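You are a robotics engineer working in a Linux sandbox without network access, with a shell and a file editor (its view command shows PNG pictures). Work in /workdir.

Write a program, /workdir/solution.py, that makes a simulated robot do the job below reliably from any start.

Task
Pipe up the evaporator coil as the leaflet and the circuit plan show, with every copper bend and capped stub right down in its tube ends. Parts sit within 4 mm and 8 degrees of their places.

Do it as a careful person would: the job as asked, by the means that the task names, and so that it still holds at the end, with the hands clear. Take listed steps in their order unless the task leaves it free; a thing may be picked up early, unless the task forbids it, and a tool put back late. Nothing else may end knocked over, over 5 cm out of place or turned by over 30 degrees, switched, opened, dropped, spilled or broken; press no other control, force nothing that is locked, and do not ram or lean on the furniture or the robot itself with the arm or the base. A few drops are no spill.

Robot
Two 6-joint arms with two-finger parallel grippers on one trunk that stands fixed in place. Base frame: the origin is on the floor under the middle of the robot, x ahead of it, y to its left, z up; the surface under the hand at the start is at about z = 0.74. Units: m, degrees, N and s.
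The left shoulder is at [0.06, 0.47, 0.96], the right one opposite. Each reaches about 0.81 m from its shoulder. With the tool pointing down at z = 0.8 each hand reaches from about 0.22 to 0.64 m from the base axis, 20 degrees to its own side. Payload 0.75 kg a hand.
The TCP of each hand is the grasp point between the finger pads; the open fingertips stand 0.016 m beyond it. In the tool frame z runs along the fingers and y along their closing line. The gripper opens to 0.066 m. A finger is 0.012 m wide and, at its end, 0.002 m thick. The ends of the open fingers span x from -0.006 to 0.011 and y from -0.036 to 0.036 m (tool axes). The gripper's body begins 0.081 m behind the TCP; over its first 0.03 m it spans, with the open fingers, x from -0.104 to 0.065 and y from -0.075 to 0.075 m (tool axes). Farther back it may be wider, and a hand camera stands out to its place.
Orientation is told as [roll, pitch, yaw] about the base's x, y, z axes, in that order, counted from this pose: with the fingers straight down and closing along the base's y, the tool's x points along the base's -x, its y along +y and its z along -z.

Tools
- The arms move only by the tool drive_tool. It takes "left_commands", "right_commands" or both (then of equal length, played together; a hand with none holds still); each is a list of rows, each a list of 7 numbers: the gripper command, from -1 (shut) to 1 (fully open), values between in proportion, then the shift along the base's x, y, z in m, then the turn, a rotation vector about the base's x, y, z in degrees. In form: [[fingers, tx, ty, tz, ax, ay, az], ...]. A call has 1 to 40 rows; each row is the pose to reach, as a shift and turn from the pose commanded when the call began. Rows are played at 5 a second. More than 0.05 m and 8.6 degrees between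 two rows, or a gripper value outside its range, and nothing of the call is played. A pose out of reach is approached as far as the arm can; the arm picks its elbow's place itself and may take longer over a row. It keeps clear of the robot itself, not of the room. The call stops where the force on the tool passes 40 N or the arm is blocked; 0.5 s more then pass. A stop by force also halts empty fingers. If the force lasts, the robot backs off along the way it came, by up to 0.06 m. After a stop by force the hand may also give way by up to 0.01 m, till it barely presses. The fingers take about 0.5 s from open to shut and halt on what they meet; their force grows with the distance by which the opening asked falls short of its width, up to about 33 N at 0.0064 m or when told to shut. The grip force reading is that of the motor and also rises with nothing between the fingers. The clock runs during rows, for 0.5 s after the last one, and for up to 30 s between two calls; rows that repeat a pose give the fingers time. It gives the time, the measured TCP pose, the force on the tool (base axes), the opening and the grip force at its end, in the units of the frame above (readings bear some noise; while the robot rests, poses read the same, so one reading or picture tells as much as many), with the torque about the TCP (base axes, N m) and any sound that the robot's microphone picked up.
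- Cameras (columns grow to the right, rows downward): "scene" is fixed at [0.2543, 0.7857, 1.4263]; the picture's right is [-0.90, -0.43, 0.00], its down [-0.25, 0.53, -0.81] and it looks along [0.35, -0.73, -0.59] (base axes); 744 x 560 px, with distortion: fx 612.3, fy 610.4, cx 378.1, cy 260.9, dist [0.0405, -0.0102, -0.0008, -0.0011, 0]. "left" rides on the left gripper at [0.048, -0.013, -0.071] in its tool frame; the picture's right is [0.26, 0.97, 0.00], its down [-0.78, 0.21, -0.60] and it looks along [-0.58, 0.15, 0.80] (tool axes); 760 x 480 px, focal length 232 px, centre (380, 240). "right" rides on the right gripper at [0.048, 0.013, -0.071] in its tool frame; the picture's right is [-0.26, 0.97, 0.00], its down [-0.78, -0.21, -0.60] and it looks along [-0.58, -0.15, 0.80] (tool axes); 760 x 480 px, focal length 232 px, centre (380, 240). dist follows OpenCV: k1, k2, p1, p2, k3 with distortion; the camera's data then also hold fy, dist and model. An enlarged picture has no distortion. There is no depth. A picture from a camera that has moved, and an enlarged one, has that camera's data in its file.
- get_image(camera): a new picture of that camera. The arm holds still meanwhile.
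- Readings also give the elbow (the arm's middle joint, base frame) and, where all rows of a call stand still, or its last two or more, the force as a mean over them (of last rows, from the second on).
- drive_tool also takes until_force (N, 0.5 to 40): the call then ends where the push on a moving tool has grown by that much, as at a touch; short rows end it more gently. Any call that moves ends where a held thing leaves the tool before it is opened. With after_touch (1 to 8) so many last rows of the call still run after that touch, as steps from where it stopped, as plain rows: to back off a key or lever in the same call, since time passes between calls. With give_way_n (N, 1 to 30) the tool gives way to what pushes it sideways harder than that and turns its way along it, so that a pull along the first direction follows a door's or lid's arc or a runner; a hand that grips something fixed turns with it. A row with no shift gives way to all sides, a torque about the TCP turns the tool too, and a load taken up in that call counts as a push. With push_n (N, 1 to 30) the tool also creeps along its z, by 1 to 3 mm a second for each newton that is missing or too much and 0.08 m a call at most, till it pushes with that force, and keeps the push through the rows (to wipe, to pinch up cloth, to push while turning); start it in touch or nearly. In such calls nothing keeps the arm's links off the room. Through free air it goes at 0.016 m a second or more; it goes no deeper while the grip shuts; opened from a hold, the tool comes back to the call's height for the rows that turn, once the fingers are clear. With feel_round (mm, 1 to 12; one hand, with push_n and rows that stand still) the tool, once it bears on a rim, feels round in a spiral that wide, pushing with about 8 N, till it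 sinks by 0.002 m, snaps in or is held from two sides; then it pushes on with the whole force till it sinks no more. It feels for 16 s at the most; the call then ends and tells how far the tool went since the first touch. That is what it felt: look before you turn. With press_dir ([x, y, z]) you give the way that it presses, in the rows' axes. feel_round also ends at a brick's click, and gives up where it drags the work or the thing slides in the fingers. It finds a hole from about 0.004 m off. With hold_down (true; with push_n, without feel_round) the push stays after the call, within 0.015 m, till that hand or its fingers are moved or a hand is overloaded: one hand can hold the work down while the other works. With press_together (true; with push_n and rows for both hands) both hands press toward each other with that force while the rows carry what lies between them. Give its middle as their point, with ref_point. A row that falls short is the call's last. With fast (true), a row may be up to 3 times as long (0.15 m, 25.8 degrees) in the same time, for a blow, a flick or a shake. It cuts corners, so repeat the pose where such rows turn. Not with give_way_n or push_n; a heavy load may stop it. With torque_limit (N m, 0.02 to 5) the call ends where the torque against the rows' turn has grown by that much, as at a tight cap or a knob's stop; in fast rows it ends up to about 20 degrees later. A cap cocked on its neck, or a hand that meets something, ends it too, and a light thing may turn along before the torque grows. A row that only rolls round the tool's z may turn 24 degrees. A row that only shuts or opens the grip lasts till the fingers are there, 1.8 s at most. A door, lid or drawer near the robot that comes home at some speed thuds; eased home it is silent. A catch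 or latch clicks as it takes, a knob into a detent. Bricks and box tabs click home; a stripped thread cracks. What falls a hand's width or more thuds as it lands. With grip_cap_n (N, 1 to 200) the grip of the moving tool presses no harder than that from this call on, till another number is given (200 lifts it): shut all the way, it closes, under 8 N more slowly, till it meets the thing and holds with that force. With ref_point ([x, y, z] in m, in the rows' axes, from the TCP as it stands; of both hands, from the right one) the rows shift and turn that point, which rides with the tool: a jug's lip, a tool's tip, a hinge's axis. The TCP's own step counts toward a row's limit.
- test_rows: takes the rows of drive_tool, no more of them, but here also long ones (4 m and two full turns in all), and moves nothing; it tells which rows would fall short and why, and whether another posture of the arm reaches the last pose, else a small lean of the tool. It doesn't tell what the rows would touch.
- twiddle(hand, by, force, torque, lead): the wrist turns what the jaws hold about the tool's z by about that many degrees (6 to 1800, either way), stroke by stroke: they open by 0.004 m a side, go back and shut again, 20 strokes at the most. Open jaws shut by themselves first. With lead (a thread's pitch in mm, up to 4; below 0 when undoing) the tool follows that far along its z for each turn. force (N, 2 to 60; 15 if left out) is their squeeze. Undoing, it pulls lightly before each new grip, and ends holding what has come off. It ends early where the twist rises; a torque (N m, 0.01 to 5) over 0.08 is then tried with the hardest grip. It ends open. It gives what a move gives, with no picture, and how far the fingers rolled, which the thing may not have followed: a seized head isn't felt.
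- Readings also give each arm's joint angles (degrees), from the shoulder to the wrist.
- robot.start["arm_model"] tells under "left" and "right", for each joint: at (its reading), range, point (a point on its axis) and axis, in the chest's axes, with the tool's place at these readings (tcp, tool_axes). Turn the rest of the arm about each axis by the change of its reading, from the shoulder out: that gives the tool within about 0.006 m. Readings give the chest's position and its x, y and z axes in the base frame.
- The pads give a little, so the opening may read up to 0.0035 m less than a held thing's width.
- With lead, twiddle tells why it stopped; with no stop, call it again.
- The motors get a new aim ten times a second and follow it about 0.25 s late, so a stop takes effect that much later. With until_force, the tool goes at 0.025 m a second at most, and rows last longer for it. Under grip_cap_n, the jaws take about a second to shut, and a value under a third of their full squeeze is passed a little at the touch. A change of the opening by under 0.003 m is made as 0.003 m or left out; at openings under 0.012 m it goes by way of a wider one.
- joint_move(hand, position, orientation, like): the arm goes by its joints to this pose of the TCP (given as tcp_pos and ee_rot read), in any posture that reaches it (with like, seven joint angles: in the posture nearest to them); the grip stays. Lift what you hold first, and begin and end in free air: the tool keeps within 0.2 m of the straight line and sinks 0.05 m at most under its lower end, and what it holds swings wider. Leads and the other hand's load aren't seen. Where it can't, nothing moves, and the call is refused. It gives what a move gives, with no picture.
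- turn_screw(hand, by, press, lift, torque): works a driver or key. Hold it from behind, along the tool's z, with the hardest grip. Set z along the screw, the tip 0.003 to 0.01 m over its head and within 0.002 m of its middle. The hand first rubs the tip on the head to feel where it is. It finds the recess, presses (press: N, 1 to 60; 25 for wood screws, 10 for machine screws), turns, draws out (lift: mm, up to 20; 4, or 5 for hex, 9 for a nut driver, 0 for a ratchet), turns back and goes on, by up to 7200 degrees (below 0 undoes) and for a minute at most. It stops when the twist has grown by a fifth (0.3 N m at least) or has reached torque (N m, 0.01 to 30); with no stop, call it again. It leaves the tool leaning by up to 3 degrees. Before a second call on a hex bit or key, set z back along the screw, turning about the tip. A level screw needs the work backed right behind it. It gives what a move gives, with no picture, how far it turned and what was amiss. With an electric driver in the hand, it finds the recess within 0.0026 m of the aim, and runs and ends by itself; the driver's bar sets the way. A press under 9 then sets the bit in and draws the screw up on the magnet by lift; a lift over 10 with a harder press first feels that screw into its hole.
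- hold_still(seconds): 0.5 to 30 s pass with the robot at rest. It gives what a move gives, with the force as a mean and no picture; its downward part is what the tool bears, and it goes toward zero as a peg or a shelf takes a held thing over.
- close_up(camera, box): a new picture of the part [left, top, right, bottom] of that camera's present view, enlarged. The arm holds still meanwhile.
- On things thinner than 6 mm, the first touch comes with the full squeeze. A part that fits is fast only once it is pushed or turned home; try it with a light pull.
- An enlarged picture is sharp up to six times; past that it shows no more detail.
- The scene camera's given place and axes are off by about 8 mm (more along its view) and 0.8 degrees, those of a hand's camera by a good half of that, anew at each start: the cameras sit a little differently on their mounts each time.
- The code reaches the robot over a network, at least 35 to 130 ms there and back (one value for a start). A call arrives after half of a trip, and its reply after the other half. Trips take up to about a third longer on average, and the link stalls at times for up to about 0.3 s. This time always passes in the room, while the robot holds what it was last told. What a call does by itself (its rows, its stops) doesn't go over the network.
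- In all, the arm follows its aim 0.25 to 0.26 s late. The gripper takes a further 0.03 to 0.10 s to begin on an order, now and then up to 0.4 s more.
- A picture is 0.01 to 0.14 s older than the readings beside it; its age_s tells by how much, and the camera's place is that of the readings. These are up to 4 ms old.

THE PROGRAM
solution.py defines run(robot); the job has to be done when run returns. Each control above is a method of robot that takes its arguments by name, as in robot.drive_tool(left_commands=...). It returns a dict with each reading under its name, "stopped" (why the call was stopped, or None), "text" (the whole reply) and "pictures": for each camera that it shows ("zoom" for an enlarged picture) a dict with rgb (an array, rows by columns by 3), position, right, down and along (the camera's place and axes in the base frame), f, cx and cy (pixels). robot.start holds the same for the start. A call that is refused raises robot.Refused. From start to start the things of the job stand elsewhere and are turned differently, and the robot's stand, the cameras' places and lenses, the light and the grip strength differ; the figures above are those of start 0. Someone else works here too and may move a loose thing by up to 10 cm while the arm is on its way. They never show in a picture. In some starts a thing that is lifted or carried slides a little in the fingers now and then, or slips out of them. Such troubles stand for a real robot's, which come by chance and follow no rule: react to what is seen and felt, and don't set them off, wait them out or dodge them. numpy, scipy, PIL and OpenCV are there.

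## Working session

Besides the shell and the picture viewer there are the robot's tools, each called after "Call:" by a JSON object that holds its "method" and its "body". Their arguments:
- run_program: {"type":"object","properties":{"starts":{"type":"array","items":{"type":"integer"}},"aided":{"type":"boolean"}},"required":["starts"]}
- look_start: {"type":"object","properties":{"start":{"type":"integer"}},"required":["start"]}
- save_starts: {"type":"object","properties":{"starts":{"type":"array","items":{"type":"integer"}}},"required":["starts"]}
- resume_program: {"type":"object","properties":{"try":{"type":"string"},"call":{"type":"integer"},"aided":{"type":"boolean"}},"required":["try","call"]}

Start 0 reads:
time: 0.0
left_tcp_pos: [0.3125, 0.1677, 1.0868]
left_ee_rot: [1.0, 0.7, -0.1]
left_wrist_force: [0.6, -0.3, 0.3]
left_torque: [-0.04, 0.02, -0.01]
left_opening: 0.066
left_grip_force: 0.0
left_joint angles: [50.2, 8.0, 0.0, 74.7, 0.0, 98.5, 50.1]
left_elbow: [0.125, 0.3929, 1.249]
right_tcp_pos: [0.2715, -0.099, 1.0695]
right_ee_rot: [-1.0, 0.5, 0.2]
right_wrist_force: [0.1, -0.1, -0.1]
right_torque: [-0.03, 0.0, -0.03]
right_opening: 0.066
right_grip_force: 0.0
right_joint angles: [60.4, 14.5, 0.0, 69.1, -0.1, 97.5, 60.1]
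right_elbow: [0.126, -0.355, 1.2361]
chest position: [-0.0002, -0.0, 0.9598]
chest axes: [[1.0, 0.0, 0.0], [0.0, 1.0, 0.0], [0.0, 0.0, 1.0]]
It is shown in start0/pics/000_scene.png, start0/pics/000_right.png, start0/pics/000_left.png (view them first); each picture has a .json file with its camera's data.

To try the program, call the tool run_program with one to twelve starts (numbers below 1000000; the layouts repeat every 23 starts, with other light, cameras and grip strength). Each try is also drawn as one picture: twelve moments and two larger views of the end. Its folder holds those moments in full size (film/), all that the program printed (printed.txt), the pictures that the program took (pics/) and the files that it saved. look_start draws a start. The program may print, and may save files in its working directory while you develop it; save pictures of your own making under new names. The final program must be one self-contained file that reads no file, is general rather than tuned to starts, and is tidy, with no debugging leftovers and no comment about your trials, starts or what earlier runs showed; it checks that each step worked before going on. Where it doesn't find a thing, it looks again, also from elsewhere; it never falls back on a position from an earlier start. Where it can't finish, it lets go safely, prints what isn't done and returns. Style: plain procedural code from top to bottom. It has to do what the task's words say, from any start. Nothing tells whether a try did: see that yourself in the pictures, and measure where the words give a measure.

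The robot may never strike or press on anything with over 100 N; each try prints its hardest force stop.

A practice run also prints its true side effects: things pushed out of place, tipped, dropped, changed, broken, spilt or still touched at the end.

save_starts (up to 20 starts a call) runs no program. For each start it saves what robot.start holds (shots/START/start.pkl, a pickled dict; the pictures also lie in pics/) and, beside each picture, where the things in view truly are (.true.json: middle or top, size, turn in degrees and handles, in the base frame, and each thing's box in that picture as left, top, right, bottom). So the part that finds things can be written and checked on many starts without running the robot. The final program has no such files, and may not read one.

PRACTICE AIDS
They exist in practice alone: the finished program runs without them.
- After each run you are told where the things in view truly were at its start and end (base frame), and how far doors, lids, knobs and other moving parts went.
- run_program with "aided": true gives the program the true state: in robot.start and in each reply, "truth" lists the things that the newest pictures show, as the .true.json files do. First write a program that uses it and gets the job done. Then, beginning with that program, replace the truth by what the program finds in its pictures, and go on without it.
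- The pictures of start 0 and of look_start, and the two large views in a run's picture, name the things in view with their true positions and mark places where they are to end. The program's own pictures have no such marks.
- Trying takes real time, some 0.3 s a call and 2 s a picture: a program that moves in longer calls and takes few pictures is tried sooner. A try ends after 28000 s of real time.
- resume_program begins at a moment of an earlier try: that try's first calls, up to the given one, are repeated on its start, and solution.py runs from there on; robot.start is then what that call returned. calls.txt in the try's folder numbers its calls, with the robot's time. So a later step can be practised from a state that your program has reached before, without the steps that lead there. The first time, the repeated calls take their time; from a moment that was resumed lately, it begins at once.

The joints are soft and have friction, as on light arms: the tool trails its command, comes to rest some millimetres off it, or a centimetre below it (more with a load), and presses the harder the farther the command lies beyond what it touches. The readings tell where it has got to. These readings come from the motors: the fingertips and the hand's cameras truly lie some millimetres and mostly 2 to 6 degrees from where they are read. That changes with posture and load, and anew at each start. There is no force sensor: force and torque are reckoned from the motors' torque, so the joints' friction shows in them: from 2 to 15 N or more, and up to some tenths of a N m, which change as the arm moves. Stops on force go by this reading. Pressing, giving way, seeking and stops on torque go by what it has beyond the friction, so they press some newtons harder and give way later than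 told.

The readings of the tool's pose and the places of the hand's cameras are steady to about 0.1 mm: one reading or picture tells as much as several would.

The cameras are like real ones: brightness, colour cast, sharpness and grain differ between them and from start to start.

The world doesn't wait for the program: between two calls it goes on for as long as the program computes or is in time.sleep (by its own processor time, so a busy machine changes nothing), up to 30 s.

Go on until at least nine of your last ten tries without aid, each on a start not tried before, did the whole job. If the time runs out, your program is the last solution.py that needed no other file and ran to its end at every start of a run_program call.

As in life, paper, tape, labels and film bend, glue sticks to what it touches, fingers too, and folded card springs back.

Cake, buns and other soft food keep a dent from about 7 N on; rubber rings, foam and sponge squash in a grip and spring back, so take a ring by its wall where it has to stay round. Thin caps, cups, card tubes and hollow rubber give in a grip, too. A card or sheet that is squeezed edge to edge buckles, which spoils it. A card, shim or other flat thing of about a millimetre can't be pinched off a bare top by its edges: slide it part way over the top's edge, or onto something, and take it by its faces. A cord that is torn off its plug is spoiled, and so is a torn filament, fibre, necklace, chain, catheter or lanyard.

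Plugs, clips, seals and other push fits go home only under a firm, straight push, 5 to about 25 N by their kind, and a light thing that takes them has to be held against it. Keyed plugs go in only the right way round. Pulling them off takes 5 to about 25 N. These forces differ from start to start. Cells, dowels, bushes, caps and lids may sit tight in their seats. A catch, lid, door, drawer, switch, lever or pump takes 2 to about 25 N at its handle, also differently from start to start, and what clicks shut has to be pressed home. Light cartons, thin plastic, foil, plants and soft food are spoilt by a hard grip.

```bash
cd /workdir; ls -laR . | head -50; cat start0/pics/*.json
```

```text
.:
total 16
drwxr-xr-x  4 agent agent 4096 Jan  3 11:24 .
drwxr-xr-x 22 root  root  4096 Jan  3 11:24 ..
drwxr-xr-x  2 agent agent 4096 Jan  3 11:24 pics
drwxr-xr-x  3 agent agent 4096 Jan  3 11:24 start0

./pics:
total 8
drwxr-xr-x 2 agent agent 4096 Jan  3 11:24 .
drwxr-xr-x 4 agent agent 4096 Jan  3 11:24 ..

./start0:
total 12
drwxr-xr-x 3 agent agent 4096 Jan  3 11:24 .
drwxr-xr-x 4 agent agent 4096 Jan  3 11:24 ..
drwxr-xr-x 2 agent agent 4096 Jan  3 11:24 pics

./start0/pics:
total 1648
drwxr-xr-x 2 agent agent   4096 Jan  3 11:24 .
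drwxr-xr-x 3 agent agent   4096 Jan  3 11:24 ..
-rw-r--r-- 1 agent agent    196 Jan  1  1970 000_left.json
-rw-r--r-- 1 agent agent 440788 Jan  1  1970 000_left.png
-rw-r--r-- 1 agent agent    200 Jan  1  1970 000_right.json
-rw-r--r-- 1 agent agent 516999 Jan  1  1970 000_right.png
-rw-r--r-- 1 agent agent    278 Jan  1  1970 000_scene.json
-rw-r--r-- 1 agent agent 703432 Jan  1  1970 000_scene.png
{"position": [0.266, 0.1541, 1.1585], "right": [-0.2532, 0.9672, 0.0199], "down": [0.7835, 0.193, 0.5907], "along": [0.5675, 0.1652, -0.8066], "f": 232.1, "cx": 380.0, "cy": 240.0, "age_s": 0.044}{"position": [0.2234, -0.0849, 1.1397], "right": [0.2534, 0.9672, -0.0183], "down": [0.7806, -0.1933, 0.5943], "along": [0.5713, -0.1649, -0.804], "f": 232.1, "cx": 380.0, "cy": 240.0, "age_s": 0.049}{"position": [0.2543, 0.7857, 1.4263], "right": [-0.904, -0.4275, 0.0], "down": [-0.2505, 0.5297, -0.8104], "along": [0.3465, -0.7326, -0.5859], "f": 612.3, "cx": 378.1, "cy": 260.9, "fy": 610.4, "dist": [0.0405, -0.0102, -0.0008, -0.0011, 0], "model": "radial", "age_s": 0.043}
```

View /workdir/start0/pics/000_scene.png

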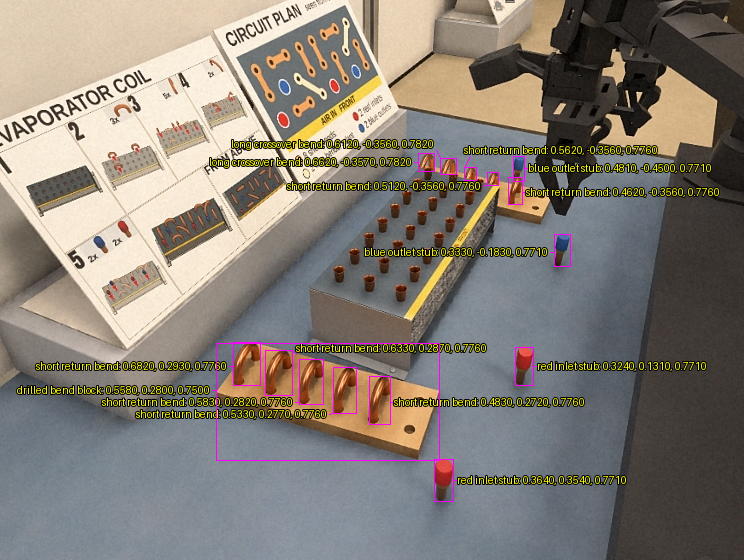

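View /workdir/start0/pics/000_right.png

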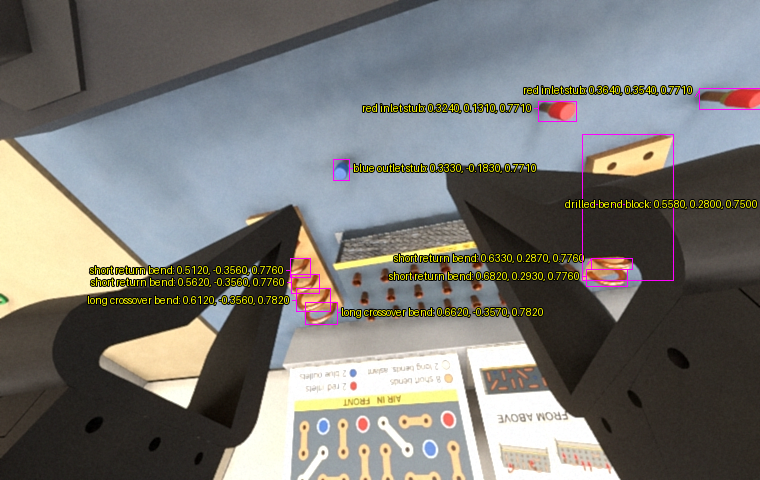

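View /workdir/start0/pics/000_left.png

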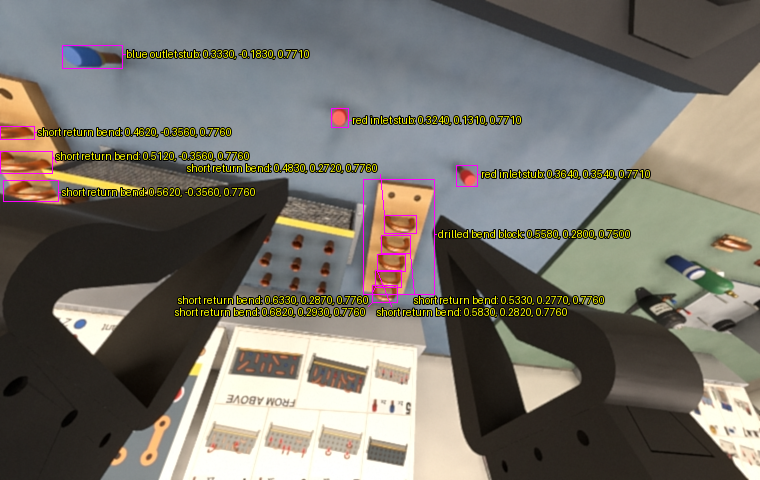

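```bash
cd /workdir; nproc; free -g; python3 -c "import cv2, numpy, scipy; print(cv2.__version__, numpy.__version__, scipy.__version__)"; python3 --version; pip list 2>/dev/null
cat > solution.py <<'E'
import pickle, numpy as np
def run(robot):
    s=robot.start
    for k,v in s.items():
        if k!='pictures': print(k, v)
    for box in ([0,30,330,350],[200,0,420,200],[290,140,520,390],[0,110,130,250],[60,70,200,220],[150,30,290,170],[50,200,190,350],[140,150,330,300],[210,330,450,470]):
        r=robot.close_up(camera='scene',box=box)
        print({k:(v if k!='rgb' else v.shape) for k,v in r['pictures']['zoom'].items()})
    print(r.keys()); print(r['text'])
E
```

```text
2
               total        used        free      shared  buff/cache   available
Mem:               3           0           3           0           0           3
Swap:              0           0           0
4.12.0 2.3.5 1.16.1
Python 3.13.15
```

Call:
{"method": "run_program", "body": {"starts": [0], "aided": true}}

```text
start 0: the program ran to its end; ended at 1 s after 9 calls; force stops 0; side effects: none; picture: runs/001_start0/film.png
truly, at the start (base frame, m): short return bend middle [0.483, 0.272, 0.776], turned -84.0 degrees; short return bend middle [0.533, 0.277, 0.776], turned -84.0 degrees; short return bend middle [0.583, 0.282, 0.776], turned -84.0 degrees; short return bend middle [0.633, 0.287, 0.776], turned -84.0 degrees; short return bend middle [0.682, 0.293, 0.776], turned -84.0 degrees; red inlet stub middle [0.364, 0.354, 0.771], turned 62.0 degrees; red inlet stub middle [0.324, 0.131, 0.771], turned -39.0 degrees; short return bend middle [0.462, -0.356, 0.776], turned -90.0 degrees; short return bend middle [0.512, -0.356, 0.776], turned -90.0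 degrees; short return bend middle [0.562, -0.356, 0.776], turned -90.0 degrees; long crossover bend middle [0.612, -0.356, 0.782], turned -90.0 degrees; long crossover bend middle [0.662, -0.357, 0.782], turned -90.0 degrees; blue outlet stub middle [0.333, -0.183, 0.771], turned 46.0 degrees; blue outlet stub middle [0.481, -0.45, 0.771], turned -138.0 degrees; drilled bend block middle [0.558, 0.28, 0.75], turned -84.0 degrees
truly, at the end (base frame, m): short return bend middle [0.483, 0.272, 0.776], turned -84.0 degrees; short return bend middle [0.533, 0.277, 0.776], turned -84.0 degrees; short return bend middle [0.583, 0.282, 0.776], turned -84.0 degrees; short return bend middle [0.633, 0.287, 0.776], turned -84.0 degrees; short return bend middle [0.682, 0.293, 0.776], turned -84.0 degrees; red inlet stub middle [0.364, 0.354, 0.771], turned 62.0 degrees; red inlet stub middle [0.324, 0.131, 0.771], turned -39.0 degrees; short return bend middle [0.462, -0.356, 0.776], turned -90.0 degrees; short return bend middle [0.512, -0.356, 0.776], turned -90.0 degrees; short return bend middle [0.562, -0.356, 0.776], turned -90.0 degrees; long crossover bend middle [0.612, -0.356, 0.782], turned -90.0 degrees; long crossover bend middle [0.662, -0.357, 0.782], turned -90.0 degrees; blue outlet stub middle [0.333, -0.183, 0.771], turned 46.0 degrees; blue outlet stub middle [0.481, -0.45, 0.771], turned -138.0 degrees; drilled bend block middle [0.558, 0.28, 0.75], turned -84.0 degrees
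0172], [-0.008, -0.0172, -0.9998]]}}
{'position': array([0.2543, 0.7857, 1.4263]), 'right': array([-0.904 , -0.4275,  0.    ]), 'down': array([-0.2505,  0.5297, -0.8104]), 'along': array([ 0.3465, -0.7326, -0.5859]), 'f': 1082.1, 'cx': 698.8, 'cy': 406.5, 'age_s': 0.046, 'rgb': (564, 744, 3)}
{'position': array([0.2543, 0.7857, 1.4263]), 'right': array([-0.904 , -0.4275,  0.    ]), 'down': array([-0.2505,  0.5297, -0.8104]), 'along': array([ 0.3465, -0.7326, -0.5859]), 'f': 1738.0, 'cx': 564.1, 'cy': 736.8, 'age_s': 0.05, 'rgb': (564, 744, 3)}
{'position': array([0.2543, 0.7857, 1.4263]), 'right': array([-0.904 , -0.4275,  0.    ]), 'down': array([-0.2505,  0.5297, -0.8104]), 'along': array([ 0.3465, -0.7326, -0.5859]), 'f': 1380.1, 'cx': 311.3, 'cy': 272.7, 'age_s': 0.04, 'rgb': (564, 744, 3)}
{'position': array([0.2543, 0.7857, 1.4263]), 'right': array([-0.904 , -0.4275,  0.    ]), 'down': array([-0.2505,  0.5297, -0.8104]), 'along': array([ 0.3465, -0.7326, -0.5859]), 'f': 2481.4, 'cx': 1602.6, 'cy': 607.1, 'age_s': 0.043, 'rgb': (564, 744, 3)}
{'position': array([0.2543, 0.7857, 1.4263]), 'right': array([-0.904 , -0.4275,  0.    ]), 'down': array([-0.2505,  0.5297, -0.8104]), 'along': array([ 0.3465, -0.7326, -0.5859]), 'f': 2311.6, 'cx': 1298.5, 'cy': 716.8, 'age_s': 0.043, 'rgb': (564, 744, 3)}
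{'position': array([0.2543, 0.7857, 1.4263]), 'right': array([-0.904 , -0.4275,  0.    ]), 'down': array([-0.2505,  0.5297, -0.8104]), 'along': array([ 0.3465, -0.7326, -0.5859]), 'f': 2478.4, 'cx': 1006.9, 'cy': 930.4, 'age_s': 0.047, 'rgb': (564, 744, 3)}
{'position': array([0.2543, 0.7857, 1.4263]), 'right': array([-0.904 , -0.4275,  0.    ]), 'down': array([-0.2505,  0.5297, -0.8104]), 'along': array([ 0.3465, -0.7326, -0.5859]), 'f': 2307.7, 'cx': 1335.3, 'cy': 229.0, 'age_s': 0.027, 'rgb': (564, 744, 3)}
{'position': array([0.2543, 0.7857, 1.4263]), 'right': array([-0.904 , -0.4275,  0.    ]), 'down': array([-0.2505,  0.5297, -0.8104]), 'along': array([ 0.3465, -0.7326, -0.5859]), 'f': 2301.1, 'cx': 906.3, 'cy': 417.0, 'age_s': 0.031, 'rgb': (564, 744, 3)}
{'position': array([0.2543, 0.7857, 1.4263]), 'right': array([-0.904 , -0.4275,  0.    ]), 'down': array([-0.2505,  0.5297, -0.8104]), 'along': array([ 0.3465, -0.7326, -0.5859]), 'f': 1904.1, 'cx': 520.5, 'cy': -150.2, 'age_s': 0.034, 'rgb': (564, 744, 3)}
dict_keys(['stopped', 'text', '3.11 times; it has an f, cx and cy of its own', 'truth', 'pictures'])
3.11 times; it has an f, cx and cy of its own
```

Call:
{"method": "save_starts", "body": {"starts": [0,1,2,3,4,5,6,7,8,9,10,11]}}

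```text
shots/0: start.pkl, pics/000_scene.true.json, pics/000_right.true.json, pics/000_left.true.json
shots/1: start.pkl, pics/000_scene.true.json, pics/000_right.true.json, pics/000_left.true.json
shots/2: start.pkl, pics/000_scene.true.json, pics/000_right.true.json, pics/000_left.true.json
shots/3: start.pkl, pics/000_scene.true.json, pics/000_right.true.json, pics/000_left.true.json
shots/4: start.pkl, pics/000_scene.true.json, pics/000_right.true.json, pics/000_left.true.json
shots/5: start.pkl, pics/000_scene.true.json, pics/000_right.true.json, pics/000_left.true.json
shots/6: start.pkl, pics/000_scene.true.json, pics/000_right.true.json, pics/000_left.true.json
shots/7: start.pkl, pics/000_scene.true.json, pics/000_right.true.json, pics/000_left.true.json
shots/8: start.pkl, pics/000_scene.true.json, pics/000_right.true.json, pics/000_left.true.json
shots/9: start.pkl, pics/000_scene.true.json, pics/000_right.true.json, pics/000_left.true.json
shots/10: start.pkl, pics/000_scene.true.json, pics/000_right.true.json, pics/000_left.true.json
shots/11: start.pkl, pics/000_scene.true.json, pics/000_right.true.json, pics/000_left.true.json
```

```bash
cd /workdir; ls runs/001_start0 runs/001_start0/pics; cat runs/001_start0/printed.txt | cut -c1-6000 | head -40; cat shots/0/pics/000_scene.true.json
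```

```text
runs/001_start0:
calls.txt
film
film.png
pics
printed.txt
solution.py

runs/001_start0/pics:
000_left.json
000_left.png
000_right.json
000_right.png
000_scene.json
000_scene.png
001_zoom.json
001_zoom.png
002_zoom.json
002_zoom.png
003_zoom.json
003_zoom.png
004_zoom.json
004_zoom.png
005_zoom.json
005_zoom.png
006_zoom.json
006_zoom.png
007_zoom.json
007_zoom.png
008_zoom.json
008_zoom.png
009_zoom.json
009_zoom.png
stopped None
text time: 0.0
left_tcp_pos: [0.3125, 0.1677, 1.0868]
left_ee_rot: [1.0, 0.7, -0.1]
left_wrist_force: [0.6, -0.3, 0.3]
left_torque: [-0.04, 0.02, -0.01]
left_opening: 0.066
left_grip_force: 0.0
left_joint angles: [50.2, 8.0, 0.0, 74.7, 0.0, 98.5, 50.1]
left_elbow: [0.125, 0.3929, 1.249]
right_tcp_pos: [0.2715, -0.099, 1.0695]
right_ee_rot: [-1.0, 0.5, 0.2]
right_wrist_force: [0.1, -0.1, -0.1]
right_torque: [-0.03, 0.0, -0.03]
right_opening: 0.066
right_grip_force: 0.0
right_joint angles: [60.4, 14.5, 0.0, 69.1, -0.1, 97.5, 60.1]
right_elbow: [0.126, -0.355, 1.2361]
chest position: [-0.0002, -0.0, 0.9598]
chest axes: [[1.0, 0.0, 0.0], [0.0, 1.0, 0.0], [0.0, 0.0, 1.0]]
time 0.0
left_tcp_pos [0.3125, 0.1677, 1.0868]
left_ee_rot [1.0, 0.7, -0.1]
left_wrist_force [0.6, -0.3, 0.3]
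left_torque [-0.04, 0.02, -0.01]
left_opening 0.066
left_grip_force 0.0
left_joint angles [50.2, 8.0, 0.0, 74.7, 0.0, 98.5, 50.1]
left_elbow [0.125, 0.3929, 1.249]
right_tcp_pos [0.2715, -0.099, 1.0695]
right_ee_rot [-1.0, 0.5, 0.2]
right_wrist_force [0.1, -0.1, -0.1]
right_torque [-0.03, 0.0, -0.03]
right_opening 0.066
right_grip_force 0.0
right_joint angles [60.4, 14.5, 0.0, 69.1, -0.1, 97.5, 60.1]
right_elbow [0.126, -0.355, 1.2361]
chest position [-0.0002, -0.0, 0.9598]
chest axes [[1.0, 0.0, 0.0], [0.0, 1.0, 0.0], [0.0, 0.0, 1.0]]
truth [{'name': 'short return bend', 'centre': [0.483, 0.272, 0.776], 'size': [0.065, 0.012, 0.057], 'yaw': -84.0, 'tilt': 0, 'foot_top_z': [0.748, 0.805]}, {'name': 'short return bend', 'centre': [0.533, 0.277, 0.776], 'size': [0.065, 0.012, 0.057], 'yaw': -84.0, 'tilt': 0, 'foot_top_z': [0.748, 0.805]}, {'name': 'short return bend', 'centre': [0.583, 0.282, 0.776], 'size': [0.065, 0.012, 0.057], 'yaw': -84.0, 'tilt': 0, 'foot_top_z': [0.748, 0.805]}, {'name': 'short return bend', 'centre': [0.633, 0.287, 0.776], 'size': [0.065, 0.012, 0.057], 'yaw': -84.0, 'tilt': 0, 'foot_top_z': [0.748, 0.805]}, {'name': 'short return bend', 'centre': [0.682, 0.293, 0.776], 'size': [0.065, 0.012, 0.057], 'yaw': -84.0, 'tilt': 0, 'foot_top_z': [0.748, 0.805]}, {'name': 'red inlet stub', 'centre': [0.364, 0.354, 0.771], 'size': [0.021, 0.021, 0.062], 'yaw': 62.0, 'tilt': 0, 'foot_top_z': [0.74, 0.802]}, {'name': 'red inlet stub', 'centre': [0.324, 0.131, 0.771], 'size': [0.021, 0.021, 0.062], 'yaw': -39.0, 'tilt': 0, 'foot_top_z': [0.74, 0.802]}, {'name': 'short return bend', 'centre': [0.462, -0.356, 0.776], 'size': [0.065, 0.012, 0.057], 'yaw': -90.0, 'tilt': 0, 'foot_top_z': [0.748, 0.805]}, {'name': 'short return bend', 'centre': [0.512, -0.356, 0.776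], 'size': [0.065, 0.012, 0.057], 'yaw': -90.0, 'tilt': 0, 'foot_top_z': [0.748, 0.805]}, {'name': 'short return bend', 'centre': [0.562, -0.356, 0.776], 'size': [0.065, 0.012, 0.057], 'yaw': -90.0, 'tilt': 0, 'foot_top_z': [0.748, 0.805]}, {'name': 'long crossover bend', 'centre': [0.612, -0.356, 0.782], 'size': [0.086, 0.012, 0.067], 'yaw': -90.0, 'tilt': 0, 'foot_top_z': [0.748, 0.815]}, {'name': 'long crossover bend', 'centre': [0.662, -0.357, 0.782], 'size': [0.086, 0.012, 0.067], 'yaw': -90.0, 'tilt': 0, 'foot_top_z': [0.748, 0.815]}, {'name': 'blue outlet stub', 'centre': [0.333, -0.183, 0.771], 'size': [0.021, 0.021, 0.062], 'yaw': 46.0, 'tilt': 0, 'foot_top_z': [0.74, 0.802]}, {'name': 'blue outlet stub', 'centre': [0.481, -0.45, 0.771], 'size': [0.021, 0.021, 0.062], 'yaw': -138.0, 'tilt': 0, 'foot_top_z': [0.74, 0.802]}, {'name': 'drilled bend block', 'centre': [0.558, 0.28, 0.75], 'size': [0.104, 0.29, 0.02], 'yaw': -84.0, 'tilt': 0, 'foot_top_z': [0.74, 0.76]}]
{"time_s": 0.0, "things": [{"name": "short return bend", "centre": [0.483, 0.272, 0.776], "size": [0.065, 0.012, 0.057], "yaw": -84.0, "tilt": 0, "foot_top_z": [0.748, 0.805], "box": [369, 376, 390, 424]}, {"name": "short return bend", "centre": [0.533, 0.277, 0.776], "size": [0.065, 0.012, 0.057], "yaw": -84.0, "tilt": 0, "foot_top_z": [0.748, 0.805], "box": [333, 367, 356, 413]}, {"name": "short return bend", "centre": [0.583, 0.282, 0.776], "size": [0.065, 0.012, 0.057], "yaw": -84.0, "tilt": 0, "foot_top_z": [0.748, 0.805], "box": [299, 359, 323, 404]}, {"name": "short return bend", "centre": [0.633, 0.287, 0.776], "size": [0.065, 0.012, 0.057], "yaw": -84.0, "tilt": 0, "foot_top_z": [0.748, 0.805], "box": [265, 350, 292, 395]}, {"name": "short return bend", "centre": [0.682, 0.293, 0.776], "size":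 [0.065, 0.012, 0.057], "yaw": -84.0, "tilt": 0, "foot_top_z": [0.748, 0.805], "box": [233, 342, 260, 385]}, {"name": "red inlet stub", "centre": [0.364, 0.354, 0.771], "size": [0.021, 0.021, 0.062], "yaw": 62.0, "tilt": 0, "foot_top_z": [0.74, 0.802], "box": [434, 459, 453, 501]}, {"name": "red inlet stub", "centre": [0.324, 0.131, 0.771], "size": [0.021, 0.021, 0.062], "yaw": -39.0, "tilt": 0, "foot_top_z": [0.74, 0.802], "box": [515, 347, 533, 385]}, {"name": "short return bend", "centre": [0.462, -0.356, 0.776], "size": [0.065, 0.012, 0.057], "yaw": -90.0, "tilt": 0, "foot_top_z": [0.748, 0.805], "box": [508, 177, 522, 204]}, {"name": "short return bend", "centre": [0.512, -0.356, 0.776], "size": [0.065, 0.012, 0.057], "yaw": -90.0, "tilt": 0, "foot_top_z": [0.748, 0.805], "box": [487, 172, 498, 185]}, {"name": "short return bend", "centre": [0.562, -0.356, 0.776], "size": [0.065, 0.012, 0.057], "yaw": -90.0, "tilt": 0, "foot_top_z": [0.748, 0.805], "box": [464, 167, 476, 180]}, {"name": "long crossover bend", "centre": [0.612, -0.356, 0.782], "size": [0.086, 0.012, 0.067], "yaw": -90.0, "tilt": 0, "foot_top_z": [0.748, 0.815], "box": [440, 158, 456, 174]}, {"name": "long crossover bend", "centre": [0.662, -0.357, 0.782], "size": [0.086, 0.012, 0.067], "yaw": -90.0, "tilt": 0, "foot_top_z": [0.748, 0.815], "box": [418, 153, 434, 171]}, {"name": "blue outlet stub", "centre": [0.333, -0.183, 0.771], "size": [0.021, 0.021, 0.062], "yaw": 46.0, "tilt": 0, "foot_top_z": [0.74, 0.802], "box": [554, 234, 570, 266]}, {"name": "blue outlet stub", "centre": [0.481, -0.45, 0.771], "size": [0.021, 0.021, 0.062], "yaw": -138.0, "tilt": 0, "foot_top_z": [0.74, 0.802], "box": [513, 156, 524, 181]}, {"name": "drilled bend block", "centre": [0.558, 0.28, 0.75], "size": [0.104, 0.29,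 0.02], "yaw": -84.0, "tilt": 0, "foot_top_z": [0.74, 0.76], "box": [216, 343, 439, 460]}]}
```

View /workdir/runs/001_start0/pics/001_zoom.png

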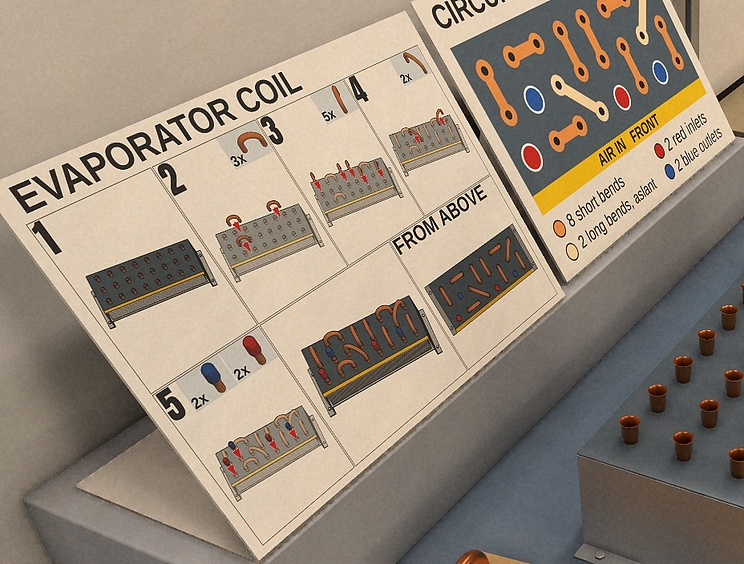

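View /workdir/runs/001_start0/pics/002_zoom.png

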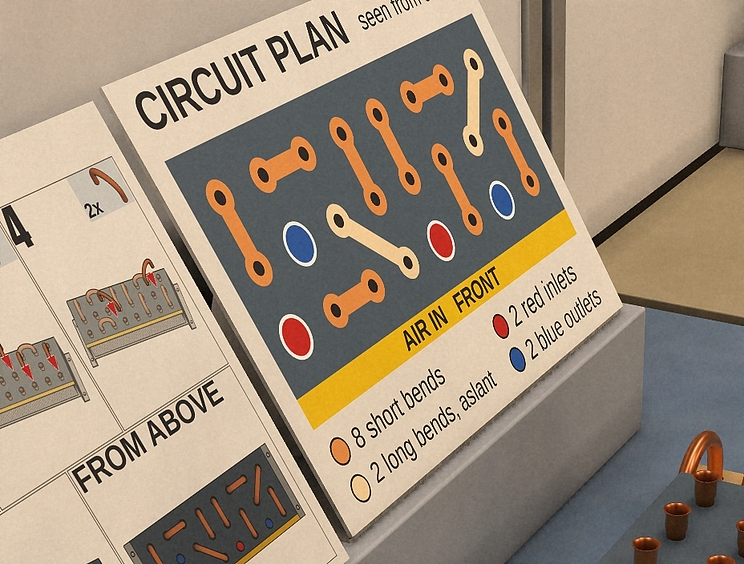

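View /workdir/runs/001_start0/pics/003_zoom.png

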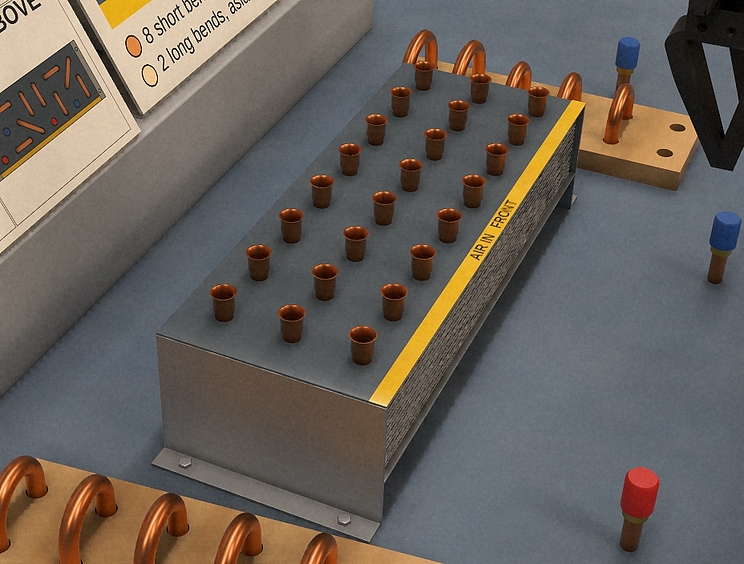

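View /workdir/runs/001_start0/pics/009_zoom.png

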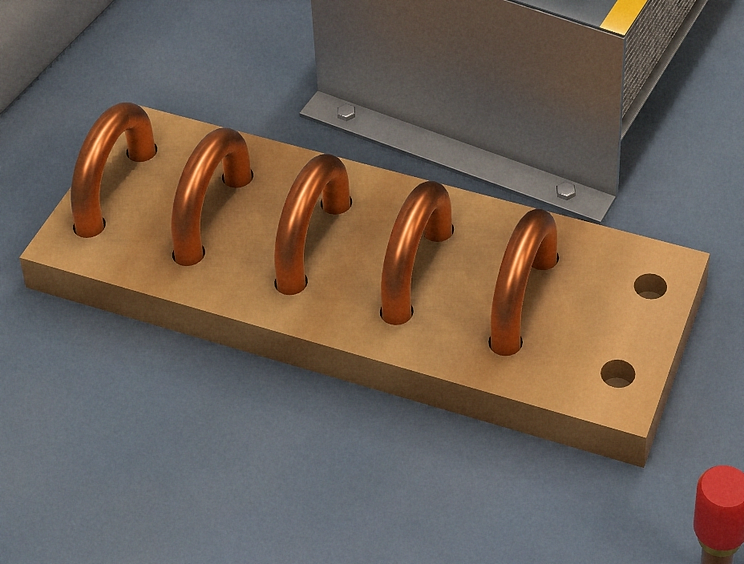

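```bash
cd /workdir; python3 - <<'E'
from PIL import Image
for k in range(3):
    im=Image.new('RGB',(744*2,560*2))
    for i in range(4):
        im.paste(Image.open(f'shots/{k*4+i}/pics/000_scene.png'),((i%2)*744,(i//2)*560))
    im.save(f'pics/m{k}.png')
E
python3 - <<'E'
import pickle
s=pickle.load(open('/workdir/shots/0/start.pkl','rb'))
print(s['arm_model'])
for i in range(12):
    s=pickle.load(open(f'/workdir/shots/{i}/start.pkl','rb'))
    p=s['pictures']
    print(i,s['left_tcp_pos'],s['right_tcp_pos'],s['chest position'],p['scene']['position'],p['scene']['along'],p['scene']['f'],p['scene']['rgb'].shape,p['left']['f'],p['left']['rgb'].shape,p['right']['f'])
E
```

```text
{'left': {'at': [50.17, 8.01, 0.0, 74.73, -0.04, 98.53, 50.06], 'range': [[-175.0, 175.0], [-104.0, 70.0], [0.0, 0.0], [2.0, 178.0], [-175.0, 175.0], [-105.0, 126.0], [-175.0, 175.0]], 'point': [[0.06, 0.47, -0.048], [0.06, 0.47, 0.0], [0.06, 0.47, 0.0], [0.1245, 0.3926, 0.2888], [0.2516, 0.2403, 0.3141], [0.3151, 0.1641, 0.3267], [0.3137, 0.1659, 0.222]], 'axis': [[0.0, 0.0, -1.0], [0.768, 0.6405, 0.0], [0.0, 0.0, 0.0], [0.768, 0.6405, 0.0], [-0.6353, 0.7618, -0.1264], [0.7679, 0.6405, 0.0007], [0.0136, -0.0174, 0.9998]], 'slides': [False, False, False, False, False, False, False], 'tcp': [0.3125, 0.1676, 0.127], 'tool_axes': [[-0.9999, 0.001, 0.0129], [0.0013, 0.9998, 0.0174], [-0.0128, 0.0174, -0.9998]]}, 'right': {'at': [60.35, 14.5, 0.0, 69.07, -0.05, 97.54, 60.06], 'range': [[-175.0, 175.0], [-104.0, 70.0], [0.0, 0.0], [2.0, 178.0], [-175.0, 175.0], [-105.0, 126.0], [-175.0, 175.0]], 'point': [[0.06, -0.47, -0.0481], [0.06, -0.47, 0.0], [0.06, -0.47, 0.0], [0.1257, -0.3546, 0.2755], [0.224, -0.1819, 0.2979], [0.2731, -0.0955, 0.3091], [0.2722, -0.0973, 0.2044]], 'axis': [[0.0, 0.0, 1.0],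 [-0.8691, 0.4947, 0.0], [0.0, 0.0, 0.0], [-0.8691, 0.4947, 0.0], [0.4916, 0.8636, 0.112], [-0.869, 0.4948, -0.0009], [-0.0088, -0.0172, -0.9998]], 'slides': [False, False, False, False, False, False, False], 'tcp': [0.2715, -0.099, 0.1094], 'tool_axes': [[-1.0, -0.0041, 0.0081], [-0.0042, 0.9998, -0.0172], [-0.008, -0.0172, -0.9998]]}}
0 [0.3125, 0.1677, 1.0868] [0.2715, -0.099, 1.0695] [-0.0002, -0.0, 0.9598] [0.2543 0.7857 1.4263] [ 0.3465 -0.7326 -0.5859] 612.3 (560, 744, 3) 232.1 (480, 760, 3) 232.1
1 [0.3287, 0.1303, 1.0534] [0.3148, -0.1597, 1.101] [0.0001, 0.0, 0.9601] [ 0.1351 -0.845   1.4949] [ 0.4686  0.6604 -0.5868] 702.6 (560, 744, 3) 232.1 (480, 760, 3) 232.1
2 [0.4345, 0.3313, 1.054] [0.281, -0.0655, 1.0681] [0.0, 0.0001, 0.9601] [0.3268 0.5964 1.7425] [ 0.2848 -0.4552 -0.8436] 515.7 (560, 744, 3) 232.1 (480, 760, 3) 232.1
3 [0.3252, 0.7187, 1.0628] [0.327, -0.1336, 1.0049] [-0.0, 0.0, 0.9599] [-0.3633 -0.9574  2.1869] [ 0.49    0.4996 -0.7143] 792.6 (560, 744, 3) 232.1 (480, 760, 3) 232.1
4 [0.34, 0.2452, 1.1037] [0.2745, -0.0902, 1.0537] [-0.0001, 0.0002, 0.96] [-0.2344 -0.7295  2.3077] [ 0.4318  0.4259 -0.7951] 792.6 (560, 744, 3) 232.1 (480, 760, 3) 232.1
5 [0.3138, 0.2782, 1.0926] [0.3474, -0.0505, 1.0027] [-0.0, 0.0, 0.96] [-0.0559 -0.8083  1.8294] [ 0.3807  0.6491 -0.6586] 792.6 (560, 744, 3) 232.1 (480, 760, 3) 232.1
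6 [0.3187, 0.1536, 1.0654] [0.2629, -0.1219, 1.0887] [-0.0, -0.0, 0.9599] [ 0.079  -0.7665  1.4834] [ 0.5262  0.6096 -0.5929] 673.4 (560, 744, 3) 232.1 (480, 760, 3) 232.1
7 [0.3196, 0.1511, 1.0656] [0.2691, -0.1042, 1.0559] [0.0001, 0.0001, 0.96] [ 0.2016 -0.7242  1.5439] [ 0.4412  0.6108 -0.6575] 652.3 (560, 744, 3) 232.1 (480, 760, 3) 232.1
8 [0.3462, 0.6925, 1.0213] [0.3716, -0.189, 1.0049] [-0.0, 0.0002, 0.9601] [0.269  0.7976 1.7599] [ 0.2666 -0.6592 -0.7031] 712.5 (560, 744, 3) 232.1 (480, 760, 3) 232.1
9 [0.3395, 0.7008, 1.0156] [0.3639, -0.2044, 1.0294] [0.0001, -0.0, 0.9599] [-0.2111  1.3653  2.1035] [ 0.3697 -0.6802 -0.6329] 792.6 (560, 744, 3) 232.1 (480, 760, 3) 232.1
10 [0.3538, 0.683, 1.021] [0.3381, -0.2461, 1.0498] [0.0001, -0.0001, 0.96] [0.045  0.7656 1.6606] [ 0.382  -0.5836 -0.7166] 525.1 (560, 744, 3) 232.1 (480, 760, 3) 232.1
11 [0.313, 0.7309, 1.0516] [0.3282, -0.1296, 1.0452] [-0.0001, -0.0001, 0.9599] [0.3599 0.9134 1.7184] [ 0.1151 -0.7409 -0.6617] 768.5 (560, 744, 3) 232.1 (480, 760, 3) 232.1
```

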